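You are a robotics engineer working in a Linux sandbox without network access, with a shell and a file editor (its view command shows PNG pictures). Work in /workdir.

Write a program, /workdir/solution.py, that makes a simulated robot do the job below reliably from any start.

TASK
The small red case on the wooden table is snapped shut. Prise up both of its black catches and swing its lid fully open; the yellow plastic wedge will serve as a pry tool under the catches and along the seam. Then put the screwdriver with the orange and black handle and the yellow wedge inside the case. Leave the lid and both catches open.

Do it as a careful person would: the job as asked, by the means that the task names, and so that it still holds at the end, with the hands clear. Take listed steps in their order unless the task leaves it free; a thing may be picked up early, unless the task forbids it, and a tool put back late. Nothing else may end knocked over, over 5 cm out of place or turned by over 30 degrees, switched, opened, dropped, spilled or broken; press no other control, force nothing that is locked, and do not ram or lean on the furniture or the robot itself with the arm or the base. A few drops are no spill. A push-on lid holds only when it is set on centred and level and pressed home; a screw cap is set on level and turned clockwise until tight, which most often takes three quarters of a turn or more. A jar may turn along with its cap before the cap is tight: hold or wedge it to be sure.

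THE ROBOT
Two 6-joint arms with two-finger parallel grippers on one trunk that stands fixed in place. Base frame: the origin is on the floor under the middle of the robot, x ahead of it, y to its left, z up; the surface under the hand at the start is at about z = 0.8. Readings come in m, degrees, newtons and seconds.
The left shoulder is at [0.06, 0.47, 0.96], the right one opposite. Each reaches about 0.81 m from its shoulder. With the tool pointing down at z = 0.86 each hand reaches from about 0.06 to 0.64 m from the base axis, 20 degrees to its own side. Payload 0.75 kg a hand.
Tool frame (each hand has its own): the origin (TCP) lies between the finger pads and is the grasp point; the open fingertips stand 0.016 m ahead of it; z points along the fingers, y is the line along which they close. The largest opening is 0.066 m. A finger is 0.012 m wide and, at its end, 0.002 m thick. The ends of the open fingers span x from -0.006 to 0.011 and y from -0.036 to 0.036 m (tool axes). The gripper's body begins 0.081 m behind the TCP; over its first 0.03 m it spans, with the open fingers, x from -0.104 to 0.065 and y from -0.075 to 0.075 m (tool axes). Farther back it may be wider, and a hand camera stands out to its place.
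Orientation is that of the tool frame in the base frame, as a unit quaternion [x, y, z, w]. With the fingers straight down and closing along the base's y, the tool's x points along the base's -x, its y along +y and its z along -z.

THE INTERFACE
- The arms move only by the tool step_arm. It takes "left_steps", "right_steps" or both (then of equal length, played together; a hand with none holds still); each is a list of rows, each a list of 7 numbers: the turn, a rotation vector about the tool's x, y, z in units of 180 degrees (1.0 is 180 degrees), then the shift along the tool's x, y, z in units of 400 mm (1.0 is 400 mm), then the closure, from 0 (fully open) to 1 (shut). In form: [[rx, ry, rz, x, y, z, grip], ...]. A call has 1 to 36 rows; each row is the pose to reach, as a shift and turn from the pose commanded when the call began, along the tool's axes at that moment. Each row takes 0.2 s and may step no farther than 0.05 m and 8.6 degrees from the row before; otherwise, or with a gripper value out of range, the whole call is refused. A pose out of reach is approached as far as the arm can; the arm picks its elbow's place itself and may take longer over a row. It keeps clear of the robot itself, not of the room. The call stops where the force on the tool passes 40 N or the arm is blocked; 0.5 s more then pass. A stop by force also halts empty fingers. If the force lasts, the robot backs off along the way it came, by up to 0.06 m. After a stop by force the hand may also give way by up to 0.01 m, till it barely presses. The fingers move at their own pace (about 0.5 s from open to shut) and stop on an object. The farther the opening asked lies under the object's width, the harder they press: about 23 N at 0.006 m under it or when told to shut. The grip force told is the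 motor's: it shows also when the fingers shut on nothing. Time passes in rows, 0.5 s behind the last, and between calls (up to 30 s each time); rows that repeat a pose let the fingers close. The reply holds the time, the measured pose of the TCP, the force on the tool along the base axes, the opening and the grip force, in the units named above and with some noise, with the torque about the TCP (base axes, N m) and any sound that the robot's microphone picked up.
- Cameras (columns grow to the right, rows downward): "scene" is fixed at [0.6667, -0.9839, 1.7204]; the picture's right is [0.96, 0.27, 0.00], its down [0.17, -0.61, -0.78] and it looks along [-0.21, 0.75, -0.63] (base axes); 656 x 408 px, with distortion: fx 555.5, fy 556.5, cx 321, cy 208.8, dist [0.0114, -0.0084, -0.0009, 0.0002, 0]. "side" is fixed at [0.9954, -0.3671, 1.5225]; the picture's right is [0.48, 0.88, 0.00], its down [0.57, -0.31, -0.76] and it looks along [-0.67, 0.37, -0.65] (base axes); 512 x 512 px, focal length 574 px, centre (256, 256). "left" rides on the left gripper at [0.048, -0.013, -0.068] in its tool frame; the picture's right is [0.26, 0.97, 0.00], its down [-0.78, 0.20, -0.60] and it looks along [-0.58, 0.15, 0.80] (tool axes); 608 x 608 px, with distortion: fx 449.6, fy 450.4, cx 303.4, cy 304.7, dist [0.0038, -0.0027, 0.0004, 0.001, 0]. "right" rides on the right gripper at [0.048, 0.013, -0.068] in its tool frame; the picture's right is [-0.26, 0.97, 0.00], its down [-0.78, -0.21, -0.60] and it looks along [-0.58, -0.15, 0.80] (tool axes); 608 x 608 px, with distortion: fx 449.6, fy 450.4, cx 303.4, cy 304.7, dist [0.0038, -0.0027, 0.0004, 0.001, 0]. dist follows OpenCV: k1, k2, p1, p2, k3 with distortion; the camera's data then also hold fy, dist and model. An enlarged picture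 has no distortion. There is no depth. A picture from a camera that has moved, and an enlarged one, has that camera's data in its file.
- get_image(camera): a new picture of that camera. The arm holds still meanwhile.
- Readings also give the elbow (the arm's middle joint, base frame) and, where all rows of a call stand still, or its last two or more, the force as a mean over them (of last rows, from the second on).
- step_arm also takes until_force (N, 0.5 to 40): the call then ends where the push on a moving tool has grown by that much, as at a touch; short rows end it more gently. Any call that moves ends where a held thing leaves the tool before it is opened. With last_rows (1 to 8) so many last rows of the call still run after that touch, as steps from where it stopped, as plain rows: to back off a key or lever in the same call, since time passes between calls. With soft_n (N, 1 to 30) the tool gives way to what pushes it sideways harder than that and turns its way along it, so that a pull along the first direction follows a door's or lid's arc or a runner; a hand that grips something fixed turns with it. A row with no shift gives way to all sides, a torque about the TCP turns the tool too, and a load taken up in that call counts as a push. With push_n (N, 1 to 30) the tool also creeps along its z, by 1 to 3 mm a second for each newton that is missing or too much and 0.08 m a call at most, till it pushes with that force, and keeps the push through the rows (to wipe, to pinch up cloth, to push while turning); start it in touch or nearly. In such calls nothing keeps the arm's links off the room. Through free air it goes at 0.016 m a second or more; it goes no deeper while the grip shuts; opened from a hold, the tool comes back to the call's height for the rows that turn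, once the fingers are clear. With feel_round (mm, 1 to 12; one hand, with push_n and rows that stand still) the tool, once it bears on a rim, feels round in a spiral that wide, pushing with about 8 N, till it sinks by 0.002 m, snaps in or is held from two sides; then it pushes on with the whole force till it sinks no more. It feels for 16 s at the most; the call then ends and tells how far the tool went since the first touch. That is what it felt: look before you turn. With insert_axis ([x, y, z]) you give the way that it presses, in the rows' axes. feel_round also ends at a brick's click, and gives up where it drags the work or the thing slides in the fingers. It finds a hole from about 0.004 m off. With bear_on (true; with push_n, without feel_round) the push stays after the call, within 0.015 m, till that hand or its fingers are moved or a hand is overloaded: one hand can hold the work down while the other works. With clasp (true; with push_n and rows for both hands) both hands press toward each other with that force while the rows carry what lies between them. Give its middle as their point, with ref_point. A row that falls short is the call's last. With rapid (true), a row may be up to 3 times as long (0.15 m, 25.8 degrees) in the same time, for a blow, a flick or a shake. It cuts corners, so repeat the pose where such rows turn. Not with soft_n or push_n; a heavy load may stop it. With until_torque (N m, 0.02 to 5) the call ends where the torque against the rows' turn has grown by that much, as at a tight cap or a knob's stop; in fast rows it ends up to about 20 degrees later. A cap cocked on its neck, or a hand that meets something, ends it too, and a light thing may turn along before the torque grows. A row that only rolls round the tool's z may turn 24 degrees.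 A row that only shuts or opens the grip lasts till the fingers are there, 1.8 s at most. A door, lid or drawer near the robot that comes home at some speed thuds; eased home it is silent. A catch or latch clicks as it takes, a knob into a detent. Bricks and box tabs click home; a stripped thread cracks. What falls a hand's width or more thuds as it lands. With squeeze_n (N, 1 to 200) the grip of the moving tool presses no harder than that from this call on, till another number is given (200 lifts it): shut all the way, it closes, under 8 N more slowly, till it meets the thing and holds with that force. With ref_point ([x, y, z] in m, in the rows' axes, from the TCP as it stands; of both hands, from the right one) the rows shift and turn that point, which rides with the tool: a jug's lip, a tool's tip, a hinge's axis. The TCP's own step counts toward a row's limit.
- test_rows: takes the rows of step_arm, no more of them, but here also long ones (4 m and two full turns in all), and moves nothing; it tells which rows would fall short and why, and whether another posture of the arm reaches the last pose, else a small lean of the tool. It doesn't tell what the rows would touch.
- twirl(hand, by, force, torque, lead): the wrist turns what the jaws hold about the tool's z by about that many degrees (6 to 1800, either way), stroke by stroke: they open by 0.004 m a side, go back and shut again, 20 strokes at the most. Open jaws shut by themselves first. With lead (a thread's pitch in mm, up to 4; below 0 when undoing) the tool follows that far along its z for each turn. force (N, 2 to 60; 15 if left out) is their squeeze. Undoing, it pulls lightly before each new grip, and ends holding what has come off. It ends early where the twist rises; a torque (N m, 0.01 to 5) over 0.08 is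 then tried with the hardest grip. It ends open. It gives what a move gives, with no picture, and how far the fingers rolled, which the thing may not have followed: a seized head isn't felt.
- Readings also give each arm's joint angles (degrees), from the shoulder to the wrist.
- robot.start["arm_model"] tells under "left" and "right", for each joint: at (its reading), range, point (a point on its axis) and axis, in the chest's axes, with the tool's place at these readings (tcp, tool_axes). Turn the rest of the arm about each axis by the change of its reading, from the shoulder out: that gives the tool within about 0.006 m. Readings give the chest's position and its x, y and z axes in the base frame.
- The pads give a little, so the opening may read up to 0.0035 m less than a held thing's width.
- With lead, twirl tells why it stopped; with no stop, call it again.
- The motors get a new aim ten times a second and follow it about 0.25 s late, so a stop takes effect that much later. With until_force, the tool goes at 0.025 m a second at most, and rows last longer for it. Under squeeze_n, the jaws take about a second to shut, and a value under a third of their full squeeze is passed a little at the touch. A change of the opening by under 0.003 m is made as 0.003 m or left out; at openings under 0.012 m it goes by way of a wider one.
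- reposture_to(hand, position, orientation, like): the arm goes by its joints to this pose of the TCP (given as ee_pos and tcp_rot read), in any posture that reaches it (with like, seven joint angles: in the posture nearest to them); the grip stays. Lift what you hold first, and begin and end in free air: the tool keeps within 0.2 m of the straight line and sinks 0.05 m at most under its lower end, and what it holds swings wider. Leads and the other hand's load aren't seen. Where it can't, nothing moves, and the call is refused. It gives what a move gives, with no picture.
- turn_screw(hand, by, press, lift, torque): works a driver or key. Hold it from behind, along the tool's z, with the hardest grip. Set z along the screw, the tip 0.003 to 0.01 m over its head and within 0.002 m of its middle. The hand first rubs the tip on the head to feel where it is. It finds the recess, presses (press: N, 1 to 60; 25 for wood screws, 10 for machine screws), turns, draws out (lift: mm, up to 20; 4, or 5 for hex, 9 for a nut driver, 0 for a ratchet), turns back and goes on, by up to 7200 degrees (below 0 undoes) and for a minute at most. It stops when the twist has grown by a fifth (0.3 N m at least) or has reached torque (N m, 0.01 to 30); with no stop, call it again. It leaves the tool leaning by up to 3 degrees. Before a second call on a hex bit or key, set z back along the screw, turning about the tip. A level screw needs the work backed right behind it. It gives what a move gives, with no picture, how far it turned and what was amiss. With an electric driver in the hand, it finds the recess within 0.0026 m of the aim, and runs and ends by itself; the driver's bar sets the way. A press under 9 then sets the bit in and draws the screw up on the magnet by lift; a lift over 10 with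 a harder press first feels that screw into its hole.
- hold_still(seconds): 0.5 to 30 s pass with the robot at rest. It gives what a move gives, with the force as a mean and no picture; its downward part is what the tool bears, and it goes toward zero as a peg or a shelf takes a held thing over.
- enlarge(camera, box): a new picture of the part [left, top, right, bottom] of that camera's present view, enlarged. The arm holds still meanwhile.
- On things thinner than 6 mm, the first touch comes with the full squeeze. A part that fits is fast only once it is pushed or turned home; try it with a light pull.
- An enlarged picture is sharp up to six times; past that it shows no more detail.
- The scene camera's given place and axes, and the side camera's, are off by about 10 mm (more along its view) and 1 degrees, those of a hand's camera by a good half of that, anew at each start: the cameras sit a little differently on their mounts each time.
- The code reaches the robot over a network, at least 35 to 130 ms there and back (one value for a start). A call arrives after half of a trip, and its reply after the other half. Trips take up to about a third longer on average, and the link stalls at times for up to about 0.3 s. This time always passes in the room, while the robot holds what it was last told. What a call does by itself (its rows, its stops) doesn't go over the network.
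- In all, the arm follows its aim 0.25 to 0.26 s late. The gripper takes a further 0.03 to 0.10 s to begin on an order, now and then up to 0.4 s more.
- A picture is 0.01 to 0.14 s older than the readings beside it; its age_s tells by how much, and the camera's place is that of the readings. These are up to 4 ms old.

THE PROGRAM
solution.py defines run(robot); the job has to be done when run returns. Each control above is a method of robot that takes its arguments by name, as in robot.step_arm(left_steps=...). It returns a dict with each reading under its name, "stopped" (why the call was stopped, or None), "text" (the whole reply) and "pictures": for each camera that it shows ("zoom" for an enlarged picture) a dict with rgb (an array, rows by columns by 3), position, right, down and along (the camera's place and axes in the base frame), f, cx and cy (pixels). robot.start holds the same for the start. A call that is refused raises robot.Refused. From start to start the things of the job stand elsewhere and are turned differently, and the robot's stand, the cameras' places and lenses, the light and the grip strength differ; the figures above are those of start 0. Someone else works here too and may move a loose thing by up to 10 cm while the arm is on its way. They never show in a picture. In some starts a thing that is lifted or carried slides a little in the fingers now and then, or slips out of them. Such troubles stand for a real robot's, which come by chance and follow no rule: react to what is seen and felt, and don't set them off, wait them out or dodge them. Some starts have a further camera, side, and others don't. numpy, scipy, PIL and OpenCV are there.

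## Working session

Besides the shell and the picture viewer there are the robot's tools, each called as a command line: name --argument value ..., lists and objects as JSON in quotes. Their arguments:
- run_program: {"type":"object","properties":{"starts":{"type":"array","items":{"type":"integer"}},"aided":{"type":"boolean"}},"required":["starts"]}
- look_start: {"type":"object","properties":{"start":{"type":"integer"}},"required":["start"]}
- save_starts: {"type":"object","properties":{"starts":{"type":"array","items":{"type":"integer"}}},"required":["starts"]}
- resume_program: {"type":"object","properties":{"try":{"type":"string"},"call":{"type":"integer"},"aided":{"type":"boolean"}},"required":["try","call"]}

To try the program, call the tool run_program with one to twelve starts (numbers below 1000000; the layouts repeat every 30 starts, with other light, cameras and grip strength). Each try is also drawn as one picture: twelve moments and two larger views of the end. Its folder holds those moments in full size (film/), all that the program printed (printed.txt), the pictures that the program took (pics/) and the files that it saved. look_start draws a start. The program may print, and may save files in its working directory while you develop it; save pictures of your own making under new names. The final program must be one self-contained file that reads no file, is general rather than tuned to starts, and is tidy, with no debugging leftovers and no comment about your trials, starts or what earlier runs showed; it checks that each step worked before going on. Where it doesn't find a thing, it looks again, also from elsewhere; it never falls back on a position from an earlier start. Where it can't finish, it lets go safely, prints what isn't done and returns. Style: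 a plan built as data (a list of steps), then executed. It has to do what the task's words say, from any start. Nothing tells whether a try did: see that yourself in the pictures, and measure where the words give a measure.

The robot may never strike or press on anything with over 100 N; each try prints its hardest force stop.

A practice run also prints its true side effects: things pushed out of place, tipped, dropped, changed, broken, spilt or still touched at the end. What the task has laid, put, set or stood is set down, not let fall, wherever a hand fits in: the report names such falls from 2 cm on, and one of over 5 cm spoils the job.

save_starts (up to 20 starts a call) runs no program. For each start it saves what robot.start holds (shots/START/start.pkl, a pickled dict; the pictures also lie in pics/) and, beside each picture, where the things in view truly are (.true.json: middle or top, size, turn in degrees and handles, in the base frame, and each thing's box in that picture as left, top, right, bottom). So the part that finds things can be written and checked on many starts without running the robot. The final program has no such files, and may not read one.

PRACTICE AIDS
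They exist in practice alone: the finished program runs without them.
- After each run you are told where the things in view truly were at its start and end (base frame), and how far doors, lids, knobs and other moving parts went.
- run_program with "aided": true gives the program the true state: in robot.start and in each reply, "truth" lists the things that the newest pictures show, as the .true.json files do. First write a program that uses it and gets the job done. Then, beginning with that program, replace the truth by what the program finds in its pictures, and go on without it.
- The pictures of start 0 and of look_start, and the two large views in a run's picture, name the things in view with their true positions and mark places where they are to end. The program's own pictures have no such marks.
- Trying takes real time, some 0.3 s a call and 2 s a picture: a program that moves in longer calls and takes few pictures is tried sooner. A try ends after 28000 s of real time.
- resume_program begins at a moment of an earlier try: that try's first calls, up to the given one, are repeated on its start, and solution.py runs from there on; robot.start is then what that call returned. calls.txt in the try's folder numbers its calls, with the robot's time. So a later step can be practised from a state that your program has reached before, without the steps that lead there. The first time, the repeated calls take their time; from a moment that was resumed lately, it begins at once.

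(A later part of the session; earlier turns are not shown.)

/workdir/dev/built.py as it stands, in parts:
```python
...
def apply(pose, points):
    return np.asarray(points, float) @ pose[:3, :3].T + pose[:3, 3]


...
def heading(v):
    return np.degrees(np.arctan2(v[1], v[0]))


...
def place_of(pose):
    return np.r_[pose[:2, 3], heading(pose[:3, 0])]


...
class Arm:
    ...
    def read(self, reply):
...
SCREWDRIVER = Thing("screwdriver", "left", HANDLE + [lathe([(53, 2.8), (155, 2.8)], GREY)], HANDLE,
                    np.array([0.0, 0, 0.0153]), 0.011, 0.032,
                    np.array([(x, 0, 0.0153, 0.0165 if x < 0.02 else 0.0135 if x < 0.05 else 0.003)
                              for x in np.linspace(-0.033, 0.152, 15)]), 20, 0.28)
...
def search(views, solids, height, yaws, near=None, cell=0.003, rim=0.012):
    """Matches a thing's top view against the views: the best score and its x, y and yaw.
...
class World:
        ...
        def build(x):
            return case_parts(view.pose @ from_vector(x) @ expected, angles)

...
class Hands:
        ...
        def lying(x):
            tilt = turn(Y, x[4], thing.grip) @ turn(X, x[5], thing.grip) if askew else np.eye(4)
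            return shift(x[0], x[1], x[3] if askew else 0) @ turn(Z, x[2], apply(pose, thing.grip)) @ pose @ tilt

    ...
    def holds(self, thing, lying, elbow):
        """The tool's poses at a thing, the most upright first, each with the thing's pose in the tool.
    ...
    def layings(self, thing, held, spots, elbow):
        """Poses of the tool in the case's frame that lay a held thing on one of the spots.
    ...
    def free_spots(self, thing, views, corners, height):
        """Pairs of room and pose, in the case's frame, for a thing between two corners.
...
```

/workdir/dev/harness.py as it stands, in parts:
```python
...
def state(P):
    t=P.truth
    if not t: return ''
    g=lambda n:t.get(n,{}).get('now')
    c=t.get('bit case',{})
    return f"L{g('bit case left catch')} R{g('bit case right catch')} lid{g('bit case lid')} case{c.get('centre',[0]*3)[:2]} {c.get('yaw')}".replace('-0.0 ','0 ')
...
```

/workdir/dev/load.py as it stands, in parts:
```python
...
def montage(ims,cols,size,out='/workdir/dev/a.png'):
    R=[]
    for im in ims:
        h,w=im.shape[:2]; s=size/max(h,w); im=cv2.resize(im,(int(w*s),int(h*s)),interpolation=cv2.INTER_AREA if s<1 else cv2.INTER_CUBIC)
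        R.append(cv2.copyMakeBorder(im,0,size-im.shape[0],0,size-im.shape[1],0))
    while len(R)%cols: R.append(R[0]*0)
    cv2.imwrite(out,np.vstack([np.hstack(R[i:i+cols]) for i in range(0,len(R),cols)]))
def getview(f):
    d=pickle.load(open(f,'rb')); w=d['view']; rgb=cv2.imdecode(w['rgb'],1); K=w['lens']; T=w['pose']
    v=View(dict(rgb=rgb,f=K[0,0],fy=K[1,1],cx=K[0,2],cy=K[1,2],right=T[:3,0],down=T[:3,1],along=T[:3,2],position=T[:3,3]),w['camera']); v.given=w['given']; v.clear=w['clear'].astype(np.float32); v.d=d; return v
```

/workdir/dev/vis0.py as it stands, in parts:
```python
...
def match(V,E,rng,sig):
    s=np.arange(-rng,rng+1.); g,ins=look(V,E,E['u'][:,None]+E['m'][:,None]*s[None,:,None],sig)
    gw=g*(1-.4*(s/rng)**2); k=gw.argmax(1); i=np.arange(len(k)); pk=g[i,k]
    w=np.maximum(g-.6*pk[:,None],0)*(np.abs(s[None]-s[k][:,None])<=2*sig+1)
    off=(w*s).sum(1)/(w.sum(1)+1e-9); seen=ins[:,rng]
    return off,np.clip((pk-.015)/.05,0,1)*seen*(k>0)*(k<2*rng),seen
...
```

View /workdir/dev/a.png

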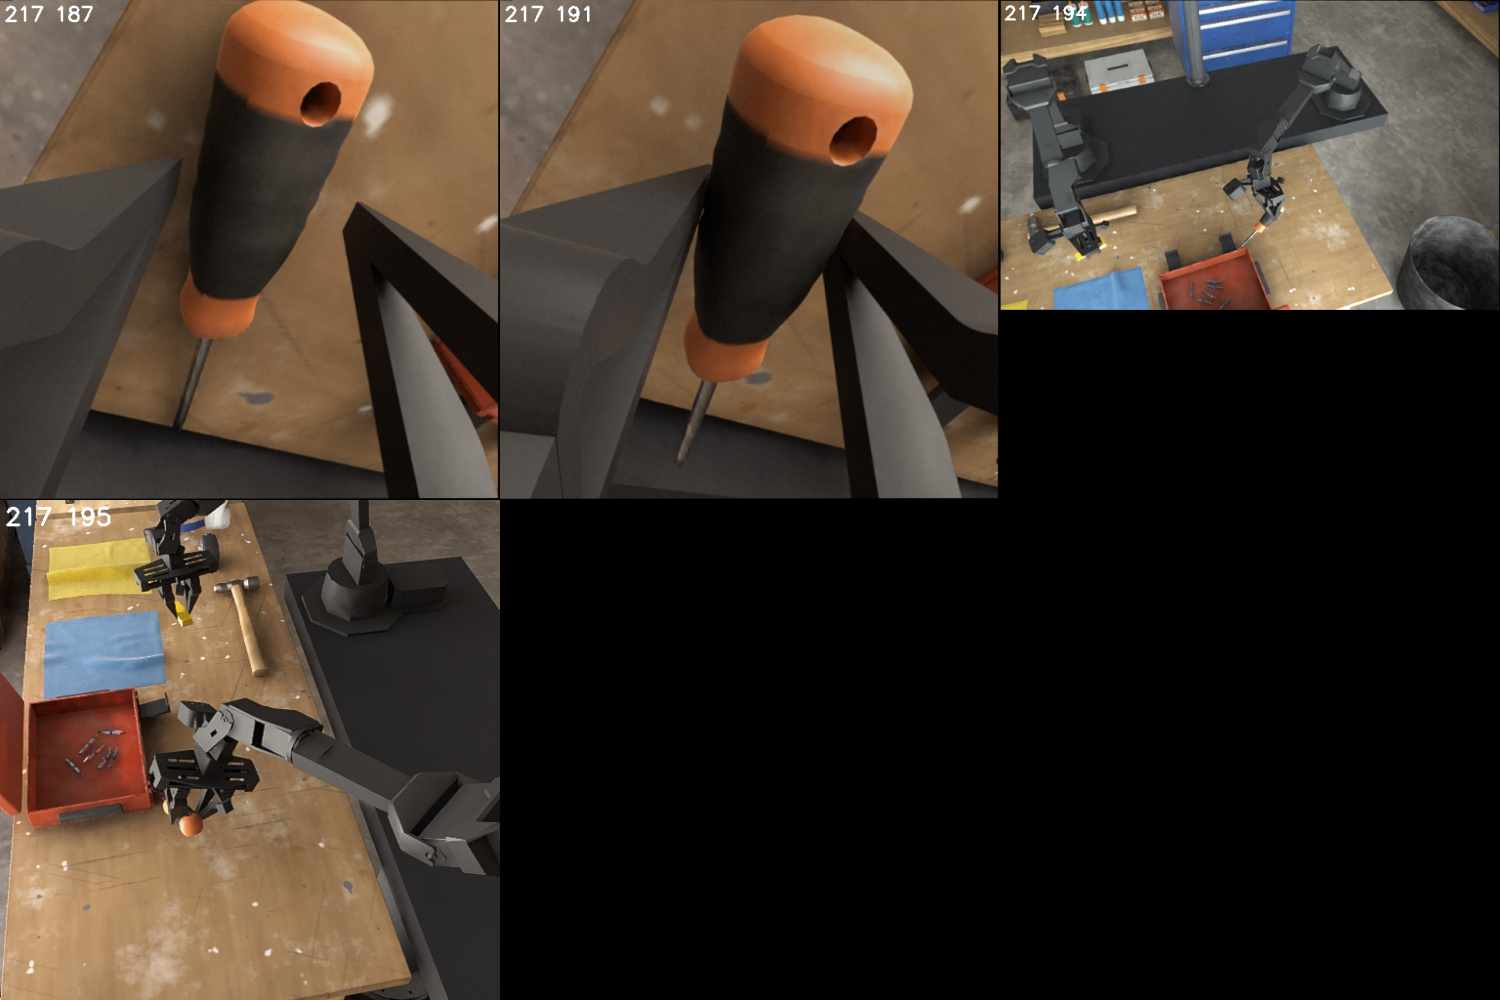

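```bash
cd /workdir && cat > dev/t44.py <<'E'
import re,glob,numpy as np
n=0
for d in sorted(glob.glob('/workdir/runs/0[23][0-9]_*')):
    try: L=open(d+'/out.txt').read().split('\n')
    except: continue
    for i,l in enumerate(L):
        m=re.match(r'\s+fit#(\d+) check_hold (left|right)@(\d+) found (\d+) share (\S+) x \[(.*)\]',l)
        if m:
            x=np.array(m.group(6).split(),float); n+=m.group(2)=='left'
            if len(x)==5 and (abs(x[3])>6 or abs(x[0])>.005 or abs(x[2])>.004):
                op=[re.search(r'op(\S+)',k).group(1) for k in L[max(0,i-12):i] if re.search(r'\] t\d+ '+m.group(2)[0]+' n',k)][-4:]
                if m.group(2)=='left' or abs(x[3])>8: print(d[-12:],m.group(2)[0],m.group(3),m.group(5),(x[:3]*1000).round(),x[3].round(),op)
print(n)
E
python dev/t44.py | tail -70; grep -h "left the tool" runs/0[23]*/out.txt | grep '!!' | cut -c1-110 | sort | uniq -c | wc -l
```

```text
/023_start34 r 182 0.73 [ 0.  3. -2.] 9.0 ['20.7']
/023_start46 r 102 0.79 [ 0.  1. -1.] 9.0 ['20.9']
/023_start49 r 201 0.77 [-0.  1. -1.] 9.0 ['20.9']
/024_start75 r 214 0.77 [ 0.  2. -2.] 9.0 ['20.8']
026_start108 r 173 0.65 [-2.  2. -2.] 9.0 ['20.6']
/026_start97 r 121 0.60 [ 0. -1. -1.] -13.0 ['20.9']
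027_start125 r 50 1.00 [-2. -0. -1.] -16.0 ['38.0', '38.0', '38.0', '20.9']
027_start125 r 55 0.96 [-2. -0. -1.] -16.0 ['38.0', '20.9', '20.9', '20.9']
027_start125 r 66 1.00 [-1. -1. -3.] -17.0 ['20.9']
027_start125 r 90 1.00 [-2. -0. -1.] -22.0 ['20.9']
027_start126 r 202 1.00 [ 2.  1. -2.] -16.0 ['37.6', '37.6', '37.6', '20.9']
027_start139 r 99 1.00 [ 1.  0. -1.] -17.0 ['37.1', '37.1', '37.1', '21.1']
027_start139 r 105 1.00 [ 1.  0. -1.] -17.0 ['21.1']
027_start139 r 115 1.00 [ 1.  0. -2.] -18.0 ['21.1']
027_start139 r 318 1.00 [ 2.  0. -1.] -16.0 ['37.1', '37.1', '36.7', '20.7']
027_start139 r 320 1.00 [ 2.  0. -1.] -16.0 ['37.1', '36.7', '20.7', '20.7']
027_start139 r 323 1.00 [ 3.  0. -2.] -17.0 ['36.7', '20.7', '20.7', '20.7']
028_start166 l 173 0.67 [-2.  1. -1.] 10.0 ['47.9', '33.3', '33.3', '33.0']
028_start166 l 178 0.76 [-1.  0. -3.] 7.0 ['33.3', '33.0', '33.0']
028_start166 l 182 0.81 [-1.  0. -3.] 7.0 ['33.0', '33.0']
029_start181 l 304 0.64 [-3. -0.  3.] -18.0 ['48.2', '48.2', '48.2', '29.9']
029_start181 l 309 0.41 [-2. -0.  1.] -18.0 ['48.2', '29.9', '29.9', '28.8']
029_start182 r 155 0.76 [-4.  1. -0.] 8.0 ['20.9']
029_start182 l 225 0.52 [-4.  0.  0.] 7.0 ['48.4', '48.4', '48.4', '31.5']
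029_start185 l 265 0.39 [ 0. -0.  0.] 10.0 ['47.4', '32.7', '32.7', '32.4']
029_start185 l 269 0.48 [ 0. -0.  0.] 9.0 ['32.7', '32.4', '32.4']
029_start185 l 334 0.45 [0. 0. 0.] 15.0 ['47.4', '28.8', '28.8', '28.5']
029_start185 l 338 0.44 [0. 0. 0.] 15.0 ['28.8', '28.5', '28.5']
029_start190 l 356 0.59 [-2. -1.  0.] 14.0 ['48.4', '32.2', '32.2', '33.4']
029_start190 l 361 0.66 [-2. -0. -0.] 11.0 ['33.2']
029_start190 l 365 0.57 [-2. -0. -0.] 11.0 ['33.2']
029_start190 r 416 0.55 [-4. -0.  0.] -8.0 ['20.8', '20.8', '20.8']
218
11
```

```bash
cd /workdir && for s in 226 221; do echo == $s; awk '/== step 8/{f=1} /== step 9/{f=0} f' runs/031_start$s/out.txt | grep -v -E "learn|fit#[0-9]+ (fit|sight)" | cut -c1-170; done
```

```text
== 226
== step 8 put the screwdriver inside at call 149, t 313 real 616s
  [150] t322 l n10 to [0.47  0.028 0.992] err [ 0.5 -0.5  2.5] dq [-0.1 -0.1 -0.3  0.4  0.  -0.1] F [-7. 11. -0.] op65.9 L80.0 R80.0 lid105.0 case[0.524, -0.02] -90.0 
  [152] t325 l n8 to [0.496 0.024 0.995] err [-0.2 -0.9 -2.7] dq [ 0.2  0.4 -0.2 -0.3  0.2  0. ] F [ 17. -20.   3.] op65.9 L80.0 R80.0 lid105.0 case[0.524, -0.02] -90.0 
  [154] t328 l n8 to [0.619 0.265 0.989] err [-0.3 -0.6 -1.9] dq [ 0.1  0.1  0.1 -0.  -0.   0.1] F [-21.   6.  -6.] op65.9 L80.0 R80.0 lid105.0 case[0.524, -0.02] -90.0 
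    search ['left'] 3 0.65 [  0.667   0.196 156.   ]
  [156] t336 l n25 to [0.664 0.198 0.91 ] err [ 0.7 -0.7  1.4] dq [ 0.  -0.1 -0.   0.  -0.2 -0.4] F [-7.  4.  2.] op48.0 L80.0 R80.0 lid105.0 case[0.524, -0.02] -90.0 
  [157] t338 l n4 to [0.664 0.198 0.865] err [ 0.1 -1.   0.6] dq [ 0.  -0.1  0.1  0.1 -0.2 -0.2] F [ 5. -2.  5.] op48.0 L80.0 R80.0 lid105.0 case[0.524, -0.02] -90.0 
  [159] t340 l n3 to [0.663 0.198 0.836] err [0.1 0.4 0.7] dq [-0.1 -0.  -0.2  0.1  0.3 -0.6] F [ 6. -2.  5.] op48.0 L80.0 R80.0 lid105.0 case[0.524, -0.02] -90.0 
  [161] t342 l n4 to [0.663 0.198 0.818] err [-0.4  0.1  0.9] dq [-0.  -0.3  0.6 -0.  -0.5  0.1] F [ 7. -3.  5.] op48.0 L80.0 R80.0 lid105.0 case[0.524, -0.02] -90.0 
  [163] t345 l n4 to [0.663 0.198 0.85 ] err [-1.5  1.6 -8.6] dq [-0.1  0.6  0.4 -0.1 -0.3  0.1] F [-4.  2. -9.] op32.0 L80.0 R80.0 lid105.0 case[0.524, -0.02] -90.0 
    fit#95 check_hold left@164 found 17 share 0.74 x [-0.002 -0.    -0.001  1.113 -0.117]
  [165] t347 l n4 to [0.663 0.198 0.91 ] err [-1.7  0.8 -8.9] dq [-0.   0.4  0.7  0.  -0.3  0. ] F [ -3.   2. -10.] op32.0 L80.0 R80.0 lid105.0 case[0.524, -0.02] -90.0 
  [166] t353 l n20 to [ 0.506 -0.057  0.903] err [-0.4 -0.1 -2.9] dq [ 0.1  0.3 -0.  -0.3 -0.   0.3] F [-25.  28.  -4.] op32.0 L80.0 R80.0 lid105.0 case[0.524, -0.02] -90
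    fit#98 check_hold left@169 found 11 share 0.33 x [ 0.001 -0.    -0.    -1.1   -0.408]
!! call 170: Could not put the screwdriver inside: stopped in row 4 (left hand): the force on the tool passed its limit at 40 N (the readings are from after the stop); th
  [171] t360 l n19 to [0.531 0.178 0.91 ] err [-2.9 -0.3 -5.3] dq [ 0.  -0.2  1.4  0.4 -0.9  0.3] F [-26.  15.  -5.] op32.0 L80.0 R80.0 lid105.0 case[0.524, -0.02] -90.0 
    fit#99 check_hold left@172 found 17 share 0.53 x [-0.002 -0.001 -0.001  0.284 -0.425]
  [173] t366 l n19 to [ 0.506 -0.056  0.904] err [-1.9 -0.6 -3.9] dq [ 0.1  0.1  0.4  0.1 -0.2  0.3] F [-24.  28.  -4.] op32.0 L80.0 R80.0 lid105.0 case[0.524, -0.02] -90
    fit#102 check_hold left@176 found 11 share 0.33 x [ 0.001 -0.    -0.    -0.865 -0.404]
  [177] t368 l n5 to [ 0.506 -0.056  0.849] err [-0.8 -1.1 -2.3] dq [ 0.1  0.3 -0.2  0.2 -0.1  0.5] F [ 6. -7.  5.] op32.0 L80.0 R80.0 lid105.0 case[0.524, -0.02] -90.0 
  [178] t370 l n3 to [ 0.506 -0.056  0.832] err [-0.4 -1.4 -0.4] dq [ 0.1  0.1  0.   0.2 -0.4  0.5] F [ 8. -9.  6.] op32.0 L80.0 R80.0 lid105.0 case[0.524, -0.02] -90.0 
  [180] t373 l n4 to [ 0.507 -0.057  0.856] err [-1.3  1.3 -9.2] dq [-0.1  0.4  0.8  0.4 -0.7  0.1] F [-3.  4. -8.] op44.1 L80.0 R80.0 lid105.0 case[0.524, -0.02] -90.0 
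  [181] t375 l n4 to [ 0.506 -0.055  0.907] err [-1.8 -0.9 -7.3] dq [ 0.1  0.2  0.9  0.3 -0.9  0.1] F [ 0. -1. -8.] op44.1 L80.0 R80.0 lid105.0 case[0.524, -0.02] -90.0 
  [182] t382 l n27 to [0.448 0.008 0.999] err [-0.7 -0.1 -4.5] dq [-0.   0.1  0.7  0.3 -0.5 -0. ] F [ 19. -22.   5.] op44.1 L80.0 R80.0 lid105.0 case[0.524, -0.02] -90.0 
    search ['left'] 3 0.52 [  0.513  -0.061 108.   ]
  [184] t386 l n13 to [0.36 0.47 1.09] err [-1.8 -0.9  0.3] dq [ 0.1 -0.5  0.5  0.1 -0.2  0.2] F [13. -1.  6.] op44.1 L80.0 R80.0 lid105.0 case[0.524, -0.02] -90.0 
== 221
== step 8 put the screwdriver inside at call 148, t 289 real 583s
  [149] t296 l n7 to [0.492 0.062 0.988] err [-0.2  0.9 -0.9] dq [-0.   0.   0.1 -0.   0.2  0. ] F [-3.  5.  2.] op66.0 L80.0 R80.0 lid105.0 case[0.533, 0.027] -88.0 
  [151] t299 l n7 to [0.496 0.07  0.987] err [-0.1 -0.8 -3. ] dq [ 0.1  0.3  0.  -0.1 -0.2  0.1] F [ 14. -16.   1.] op66.0 L80.0 R80.0 lid105.0 case[0.533, 0.027] -88.0 
  [153] t303 l n7 to [0.568 0.293 0.978] err [-0.8 -0.5 -0.3] dq [ 0.2 -0.1  0.2 -0.4 -0.1  0.2] F [-22.   8.  -7.] op66.0 L80.0 R80.0 lid105.0 case[0.533, 0.027] -88.0 
    search ['left'] 3 0.76 [  0.525   0.267 168.   ]
  [155] t310 l n25 to [0.529 0.267 0.91 ] err [ 0.8  0.5 -0.4] dq [-0.1  0.3 -0.5  0.1  0.4 -0.2] F [-23.  11.  -4.] op47.9 L80.0 R80.0 lid105.0 case[0.533, 0.027] -88.0 
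  [156] t313 l n4 to [0.529 0.267 0.865] err [1.6 0.1 0.8] dq [-0.1  0.3 -0.8  0.1  0.5 -0.1] F [ 4. -2.  5.] op47.9 L80.0 R80.0 lid105.0 case[0.533, 0.027] -88.0 
  [158] t314 l n3 to [0.529 0.267 0.836] err [-1.3  0.3  0.7] dq [-0.  -0.5  0.8  0.1 -0.5 -0.3] F [ 5. -1.  5.] op47.9 L80.0 R80.0 lid105.0 case[0.533, 0.027] -88.0 
  [160] t316 l n4 to [0.529 0.267 0.818] err [-1.2 -0.1 -0.7] dq [ 0.  -0.2  0.6  0.  -0.4  0.1] F [-17.   8.   4.] op47.9 L80.0 R80.0 lid105.0 case[0.533, 0.027] -88.0 
  [162] t320 l n5 to [0.529 0.267 0.85 ] err [-1.6 -0.6 -4.3] dq [ 0.2  0.3  0.3 -0.  -0.3  0. ] F [-2.  0. -9.] op30.7 L80.0 R80.0 lid105.0 case[0.533, 0.027] -88.0 
    fit#89 check_hold left@163 found 27 share 0.75 x [-0.001 -0.001  0.001 -1.047 -0.872]
  [164] t322 l n4 to [0.529 0.267 0.91 ] err [-0.4 -0.7 -4.2] dq [ 0.1  0.5 -0.  -0.1 -0.1  0.1] F [ 1. -1. -9.] op30.7 L80.0 R80.0 lid105.0 case[0.533, 0.027] -88.0 
  [165] t326 l n14 to [0.512 0.089 0.902] err [ 2.3 -1.1 -0.8] dq [ 0.   0.   0.1 -0.2 -0.8 -0. ] F [ 2. -1.  3.] op30.7 L80.0 R80.0 lid105.0 case[0.533, 0.027] -88.0 
    fit#92 check_hold left@168 found 37 share 0.74 x [-0.002 -0.     0.001  0.868 -0.678]
  [169] t329 l n5 to [0.512 0.089 0.847] err [ 0.6 -0.6 -0.4] dq [ 0.   0.3 -0.5 -0.1  0.1 -0.1] F [ 2. -2.  4.] op30.7 L80.0 R80.0 lid105.0 case[0.533, 0.027] -88.0 
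  [170] t331 l n4 to [0.512 0.089 0.83 ] err [ 1.3  0.  -0.4] dq [-0.   0.3 -0.5 -0.1  0.2  0.1] F [ 5. -3.  5.] op30.7 L80.0 R80.0 lid105.0 case[0.533, 0.027] -88.0 
  [172] t334 l n4 to [0.514 0.089 0.854] err [ 0.2 -0.5 -3.9] dq [ 0.1  0.8 -0.9 -0.1  0.4 -0. ] F [ 0. -1. -8.] op43.9 L80.0 R80.0 lid105.0 case[0.533, 0.027] -88.0 
  [173] t336 l n4 to [0.514 0.088 0.91 ] err [ 1.3 -0.5  0.4] dq [-0.   0.8 -1.6 -0.   0.7  0. ] F [-23.  18.  -4.] op43.9 L80.0 R80.0 lid105.0 case[0.533, 0.027] -88.0 
  [174] t342 l n25 to [0.494 0.163 0.973] err [ 0.9 -0.1 -3.1] dq [ 0.   0.2  0.2 -0.2 -0.4  0.1] F [ 22. -16.   4.] op43.9 L80.0 R80.0 lid105.0 case[0.533, 0.027] -88.0 
    search ['left'] 3 0.76 [  0.513   0.085 252.   ]
  [176] t347 l n12 to [0.36 0.47 1.09] err [-2.9 -3.2  1.6] dq [ 0.7 -0.8  0.5 -0.1 -0.2  0.7] F [13. -1.  5.] op43.9 L80.0 R80.0 lid105.0 case[0.533, 0.027] -88.0 
```

```bash
cd /workdir && python - <<'E'
import sys; sys.path.insert(0,'dev')
from load import *
import re
montage([cv2.imread(f'runs/031_start226/fits/{n:03d}.jpg') for n in (94,95,98,99)],4,450)
v=[]
for d in sorted(glob.glob('runs/03*')+glob.glob('runs/028*')):
    v.append((d[-3:],[(int(a),float(b)) for a,b in re.findall(r'check_hold left@\d+ found (\d+) share (\S+)',open(d+'/out.txt').read())]))
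for x in v: print(*x)
E
for s in 210 215; do grep -B8 '^!!' runs/031_start$s/out.txt | cut -c1-150; done
```

```text
120 [(48, 0.84), (37, 0.84), (26, 0.81), (37, 0.95), (22, 0.48)]
122 [(14, 0.54), (12, 0.6)]
124 [(23, 0.61), (25, 0.54)]
126 [(21, 0.78), (27, 0.57)]
133 [(39, 0.81), (22, 0.49)]
152 [(40, 0.67), (24, 0.45)]
153 [(30, 0.62), (24, 0.57)]
157 []
160 [(27, 0.77), (27, 0.52)]
163 []
166 [(15, 0.56), (26, 0.67), (34, 0.76), (34, 0.81), (21, 0.72), (20, 0.5), (23, 0.56)]
169 [(33, 0.72), (23, 0.51)]
194 []
210 [(43, 0.83), (32, 0.59)]
211 [(47, 0.92), (37, 0.88), (27, 0.82), (21, 0.4)]
212 [(35, 0.71), (22, 0.44)]
214 [(26, 0.7), (21, 0.54)]
215 [(40, 0.78), (35, 0.7)]
217 [(48, 0.75), (40, 0.66), (43, 0.88), (42, 0.82), (38, 0.86), (39, 0.75), (39, 0.78), (42, 0.81), (35, 0.83), (28, 0.8), (30, 0.83), (34, 0.83), (20, 0.61)]
218 [(25, 0.81), (23, 0.47)]
221 [(27, 0.75), (37, 0.74)]
223 [(30, 0.83), (25, 0.74)]
226 [(17, 0.74), (11, 0.33), (17, 0.53), (11, 0.33)]
227 [(33, 0.72), (36, 0.72)]
229 [(44, 0.75), (24, 0.41)]
  [154] t310 l n9 to [0.587 0.284 0.991] err [ 0.7 -0.3 -1.8] dq [-0.   0.6 -0.7  0.1  0.5 -0.5] F [-23.   6.  -7.] op66.1 L80.0 R80.0 lid105.0 case[0
    search ['left'] 3 0.7 [  0.587   0.215 180.   ]
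    fit#83 fit left@155 found 79 share 0.88 x [-0.    -0.001 -0.118]
    fit#84 fit left@155 found 78 share 0.87 x [ 0.003 -0.001 -5.809]
    fit#85 fit left@155 found 34 share 0.30 x [ 0.008 -0.001 -5.608]
  [156] t314 l n6 to [0.59  0.215 0.91 ] err [0.  1.3 1.6] dq [-0.1 -0.7  1.1 -0.1 -0.6 -0.1] F [-30.  12.  -5.] op48.1 L80.0 R80.0 lid105.0 case[0.51
  [157] t316 l n4 to [0.59  0.215 0.865] err [-0.5 -0.   0.3] dq [ 0.  -0.3  0.5 -0.  -0.3  0.1] F [ 7. -2.  5.] op48.1 L80.0 R80.0 lid105.0 case[0.51
    fit#86 fit left@158 found 13 share 0.12 x [0.    0.001 7.329]
!! call 158: Could not put the screwdriver inside: the screwdriver is not where it was ['attempt:1565', 'put_inside:1521', 'have:1270', 'take:1074']
  [176] t360 l n7 to [0.505 0.277 0.977] err [ 0.2 -0.3 -0.5] dq [ 0.   0.3 -0.4 -0.   0.4  0.1] F [-18.   8.  -5.] op65.9 L80.0 R80.0 lid105.0 case[0
    search ['left'] 3 0.6 [ 0.446  0.234 12.   ]
    fit#93 fit left@177 found 90 share 0.81 x [ 0.    -0.     0.035]
    fit#94 fit left@177 found 90 share 0.81 x [0.007 0.002 3.028]
    fit#95 fit left@177 found 44 share 0.33 x [0.004 0.001 1.718]
  [178] t368 l n28 to [0.453 0.235 0.91 ] err [-0.4  0.2 -1.5] dq [-0.   0.2 -0.   0.1  0.1 -0. ] F [-3.  3.  3.] op47.9 L80.0 R80.0 lid105.0 case[0.4
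  [179] t370 l n4 to [0.453 0.235 0.865] err [ 1.1 -0.8  0.5] dq [-0.   0.2 -0.5  0.1  0.3 -0.2] F [ 3. -2.  6.] op47.9 L80.0 R80.0 lid105.0 case[0.47
    fit#96 fit left@180 found 45 share 0.94 x [-0.047 -0.02  -1.243]
!! call 180: Could not put the screwdriver inside: the screwdriver is not where it was ['attempt:1565', 'put_inside:1521', 'have:1270', 'take:1074']
```

View /workdir/dev/a.png

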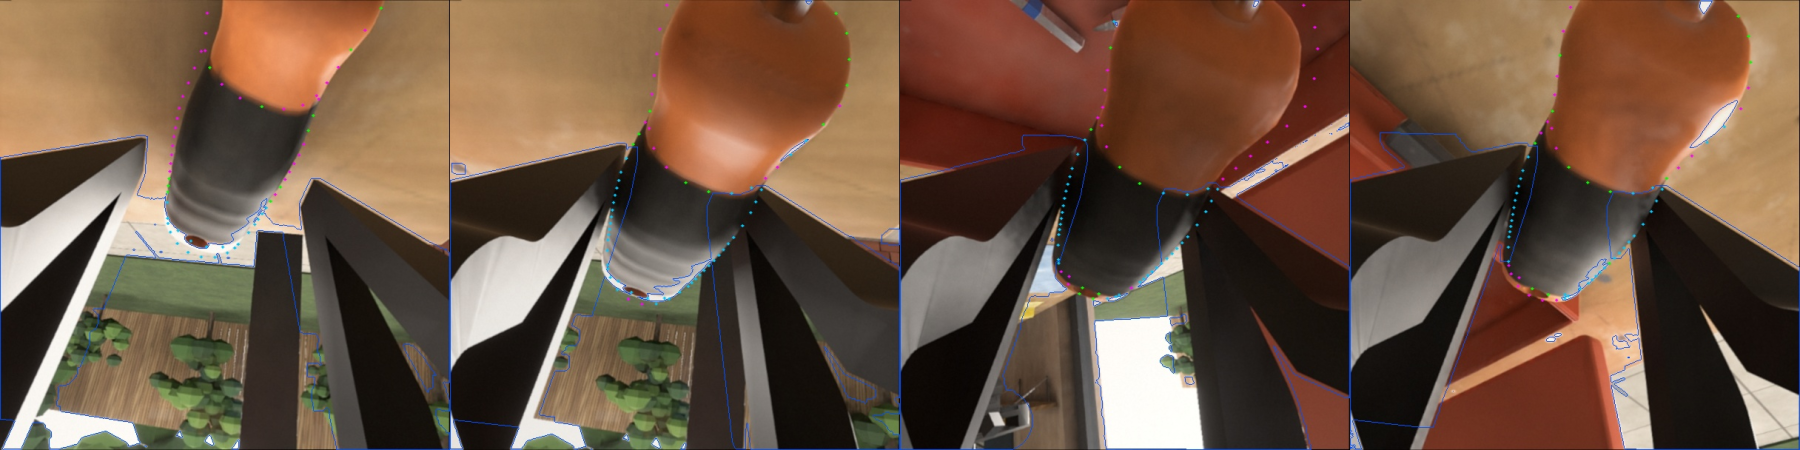

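```bash
cd /workdir && cat dev/t41.py; cat > dev/t45.py <<'E'
import sys,os; sys.path.insert(0,'/workdir/dev'); os.chdir('/workdir/dev')
import load, harness, pickle, glob, numpy as np, cv2
B=harness.build()
ims=[]
for s,ns in ((221,(150,152)),(226,(151,153)),(212,None),(223,None)):
    d=f'/workdir/runs/031_start{s}'
    job,n=pickle.load(open(d+'/state_8.pkl','rb'))
    fs=[f for f in sorted(glob.glob(d+'/views/*left.pkl')) if int(f.split('/')[-1][:3])>n][:2]
    views=[load.getview(f) for f in fs]
    sp=job.free_spots(B.SCREWDRIVER,views,B.INSIDE,B.FLOOR)
    print(s,[(round(r*1000,1),(B.apply(T,B.SCREWDRIVER.grip)[:2]*1000).round().tolist(),round(B.heading(T[:3,0]))) for r,T in sorted(sp,key=lambda x:-x[0])][:14])
    ims+=[v.rgb[:,:,::-1] for v in views]
load.montage(ims,4,450)
E
python dev/t45.py | sed 's/np.float64//g; s/np.float32//g'
```

```text
import sys,re,glob,pickle,types,numpy as np,cv2,copy
sys.argv[1:]=['/workdir/src']; exec(open('/workdir/dev/t39.py').read().split('for r in sorted')[0]); np.set_printoptions(precision=3)
r='/workdir/runs/028_start122'; job=pickle.load(open(r+'/state_9.pkl','rb'))[0]; w=job.world
for d in (w.held,w.lying):
    for k,(t,T) in d.items(): d[k]=(B.SCREWDRIVER if t.name!='wedge' else B.WEDGE,T)
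fs=[f for f in sorted(glob.glob(r+'/views/*left.pkl')) if 190<int(f[-12:-9])<208]; print([f[-12:-9] for f in fs])
ims=[]
for pair in (fs[:2],fs[2:4]):
    vs=[getview(f) for f in pair]; 
    for v in vs: w.sight_case(v); ims.append(v.rgb[:,:,::-1].copy())
    S=job.free_spots(B.WEDGE,vs,B.INSIDE,B.FLOOR); print(len(S))
    for room,s in sorted(S,key=lambda s:s[1][1,3])[::4][:22]:
        ok=[e for e in B.ELBOWS if next(job.layings(B.WEDGE,w.held['right'][1],[(1,s)],e),None) is not None]
        print(round(room,4),B.apply(s,B.WEDGE.grip)[:2],round(B.heading(s[:3,0])),ok)
cv2.imwrite('/workdir/dev/a.png',cv2.resize(np.hstack(ims[:2]),None,fx=.8,fy=.8))
221 [((9.6), [53.0, 61.0], -80), ((9.5), [53.0, -59.0], 80), ((7.5), [56.0, 64.0], -90), ((6.8), [29.0, -65.0], 70), ((6.7), [56.0, -62.0], 90), ((6.6), [-55.0, 64.0], -100), ((5.3), [59.0, -65.0], 100), ((4.8), [32.0, 67.0], -70), ((4.4), [59.0, 64.0], -100), ((2.9), [56.0, -62.0], 120), ((2.9), [8.0, -74.0], 60), ((2.4), [47.0, -68.0], 110), ((2.2), [-61.0, 58.0], -90), ((1.8), [-34.0, 76.0], -50)]
226 [((11.0), [50.0, 61.0], -80), ((9.5), [53.0, -62.0], 80), ((8.8), [56.0, 61.0], -90), ((6.7), [56.0, -65.0], 90), ((6.6), [-55.0, 64.0], -100), ((6.5), [29.0, -68.0], 70), ((5.0), [32.0, 67.0], -70), ((5.0), [59.0, -68.0], 100), ((4.4), [59.0, 61.0], -100), ((3.2), [-37.0, 76.0], -50), ((3.0), [47.0, -71.0], 110), ((3.0), [56.0, -62.0], 120), ((2.2), [-61.0, 55.0], -90), ((2.0), [11.0, -68.0], 60)]
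212 [((11.0), [50.0, -62.0], 80), ((11.0), [50.0, 61.0], -80), ((9.0), [56.0, -62.0], 90), ((9.0), [56.0, 61.0], -90), ((7.3), [29.0, -65.0], 70), ((6.6), [-55.0, 64.0], -100), ((6.3), [59.0, 64.0], -100), ((6.3), [59.0, -65.0], 100), ((5.0), [32.0, 67.0], -70), ((3.0), [56.0, -59.0], 120), ((2.9), [8.0, -74.0], 60), ((2.6), [47.0, -68.0], 110), ((2.5), [-34.0, 76.0], -50), ((2.2), [62.0, 61.0], -110)]
223 [((11.0), [50.0, 58.0], -80), ((11.0), [50.0, -62.0], 80), ((9.0), [56.0, -62.0], 90), ((9.0), [56.0, 61.0], -90), ((7.3), [29.0, -65.0], 70), ((6.6), [-55.0, 64.0], -100), ((6.3), [59.0, 64.0], -100), ((6.3), [59.0, -65.0], 100), ((5.0), [32.0, 67.0], -70), ((3.0), [56.0, -62.0], 120), ((2.9), [8.0, -74.0], 60), ((2.4), [47.0, -71.0], 110), ((2.2), [62.0, 61.0], -110), ((1.8), [-37.0, 76.0], -50)]
```

View /workdir/dev/a.png

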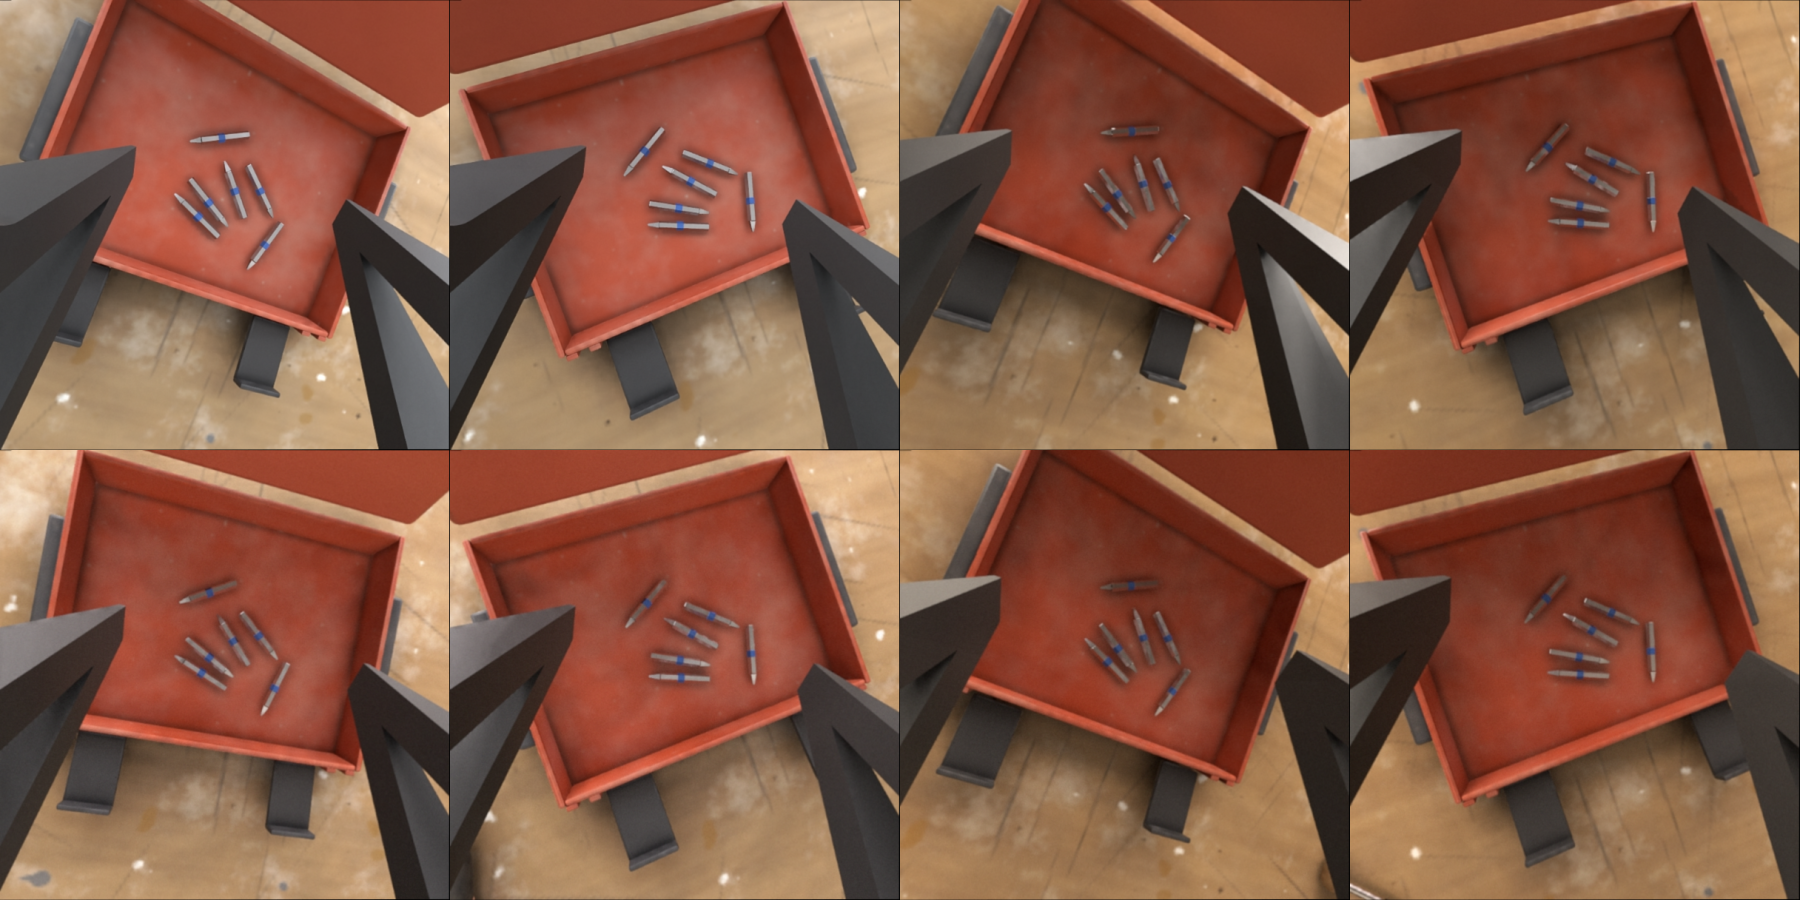

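```bash
cd /workdir && cat > dev/t45.py <<'E'
import sys,os; sys.path.insert(0,'/workdir/dev'); os.chdir('/workdir/dev')
import load, harness, pickle, glob, numpy as np, cv2
B=harness.build(); S=B.SCREWDRIVER
for s in (221,226,212):
    d=f'/workdir/runs/031_start{s}'
    job,n=pickle.load(open(d+'/state_8.pkl','rb'))
    fs=[f for f in sorted(glob.glob(d+'/views/*left.pkl')) if int(f.split('/')[-1][:3])>n][:2]
    views=[load.getview(f) for f in fs]
    sp=job.free_spots(S,views,B.INSIDE,B.FLOOR); lying=job.world.lying['screwdriver'][1]
    print(s,'lying',B.place_of(lying),'case',job.world.state[:3])
    for e in B.ELBOWS:
        H=list(job.holds(S,lying,e)); ok=[]
        for hold,held in H:
            p=next(job.layings(S,held,sp,e),None)
            if p is not None: ok.append((np.round(hold[:3,2],2).tolist(),int(np.sign(hold[0,0])),(p[:2,3]*1000).round().tolist(),round(B.heading((p@held)[:3,0]))))
        print(' ',e,len(H),'holds; flips',{int(np.sign(h[0,0])) for h,_ in H},len(ok),ok[:3])
E
python dev/t45.py | sed 's/np.float64//g; s/np.float32//g'
```

```text
221 lying [  0.527   0.266 169.555] case [0.536 0.029 2.228]
  50 38 holds; flips {1, -1} 0 []
  38 42 holds; flips {1, -1} 8 [([0.17, 0.0, -0.98], 1, [31.0, 67.0], -70), ([0.17, 0.17, -0.97], 1, [51.0, 62.0], -80), ([0.17, -0.17, -0.97], -1, [30.0, 67.0], -70)]
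  27 45 holds; flips {1, -1} 13 [([0.17, 0.0, -0.98], 1, [31.0, 67.0], -70), ([0.17, 0.17, -0.97], 1, [51.0, 62.0], -80), ([0.17, -0.17, -0.97], -1, [51.0, 62.0], -80)]
226 lying [  0.666   0.198 160.794] case [ 0.531 -0.021 -0.19 ]
  50 2 holds; flips {1} 0 []
  38 7 holds; flips {1, -1} 0 []
  27 7 holds; flips {1, -1} 0 []
212 lying [  0.419   0.263 172.831] case [0.532 0.051 1.522]
  50 58 holds; flips {1, -1} 15 [([0.17, 0.0, -0.98], -1, [47.0, 61.0], -80), ([0.17, 0.17, -0.97], -1, [47.0, 62.0], -80), ([0.17, 0.17, -0.97], 1, [48.0, 62.0], -80)]
  38 58 holds; flips {1, -1} 30 [([0.0, 0.17, -0.98], -1, [48.0, 61.0], -80), ([-0.0, 0.17, -0.98], 1, [48.0, 61.0], -80), ([0.17, 0.0, -0.98], -1, [49.0, 62.0], -80)]
  27 58 holds; flips {1, -1} 44 [([0.0, 0.0, -1.0], -1, [-34.0, 76.0], -50), ([0.0, 0.17, -0.98], -1, [48.0, 61.0], -80), ([-0.0, 0.17, -0.98], 1, [48.0, 61.0], -80)]
```

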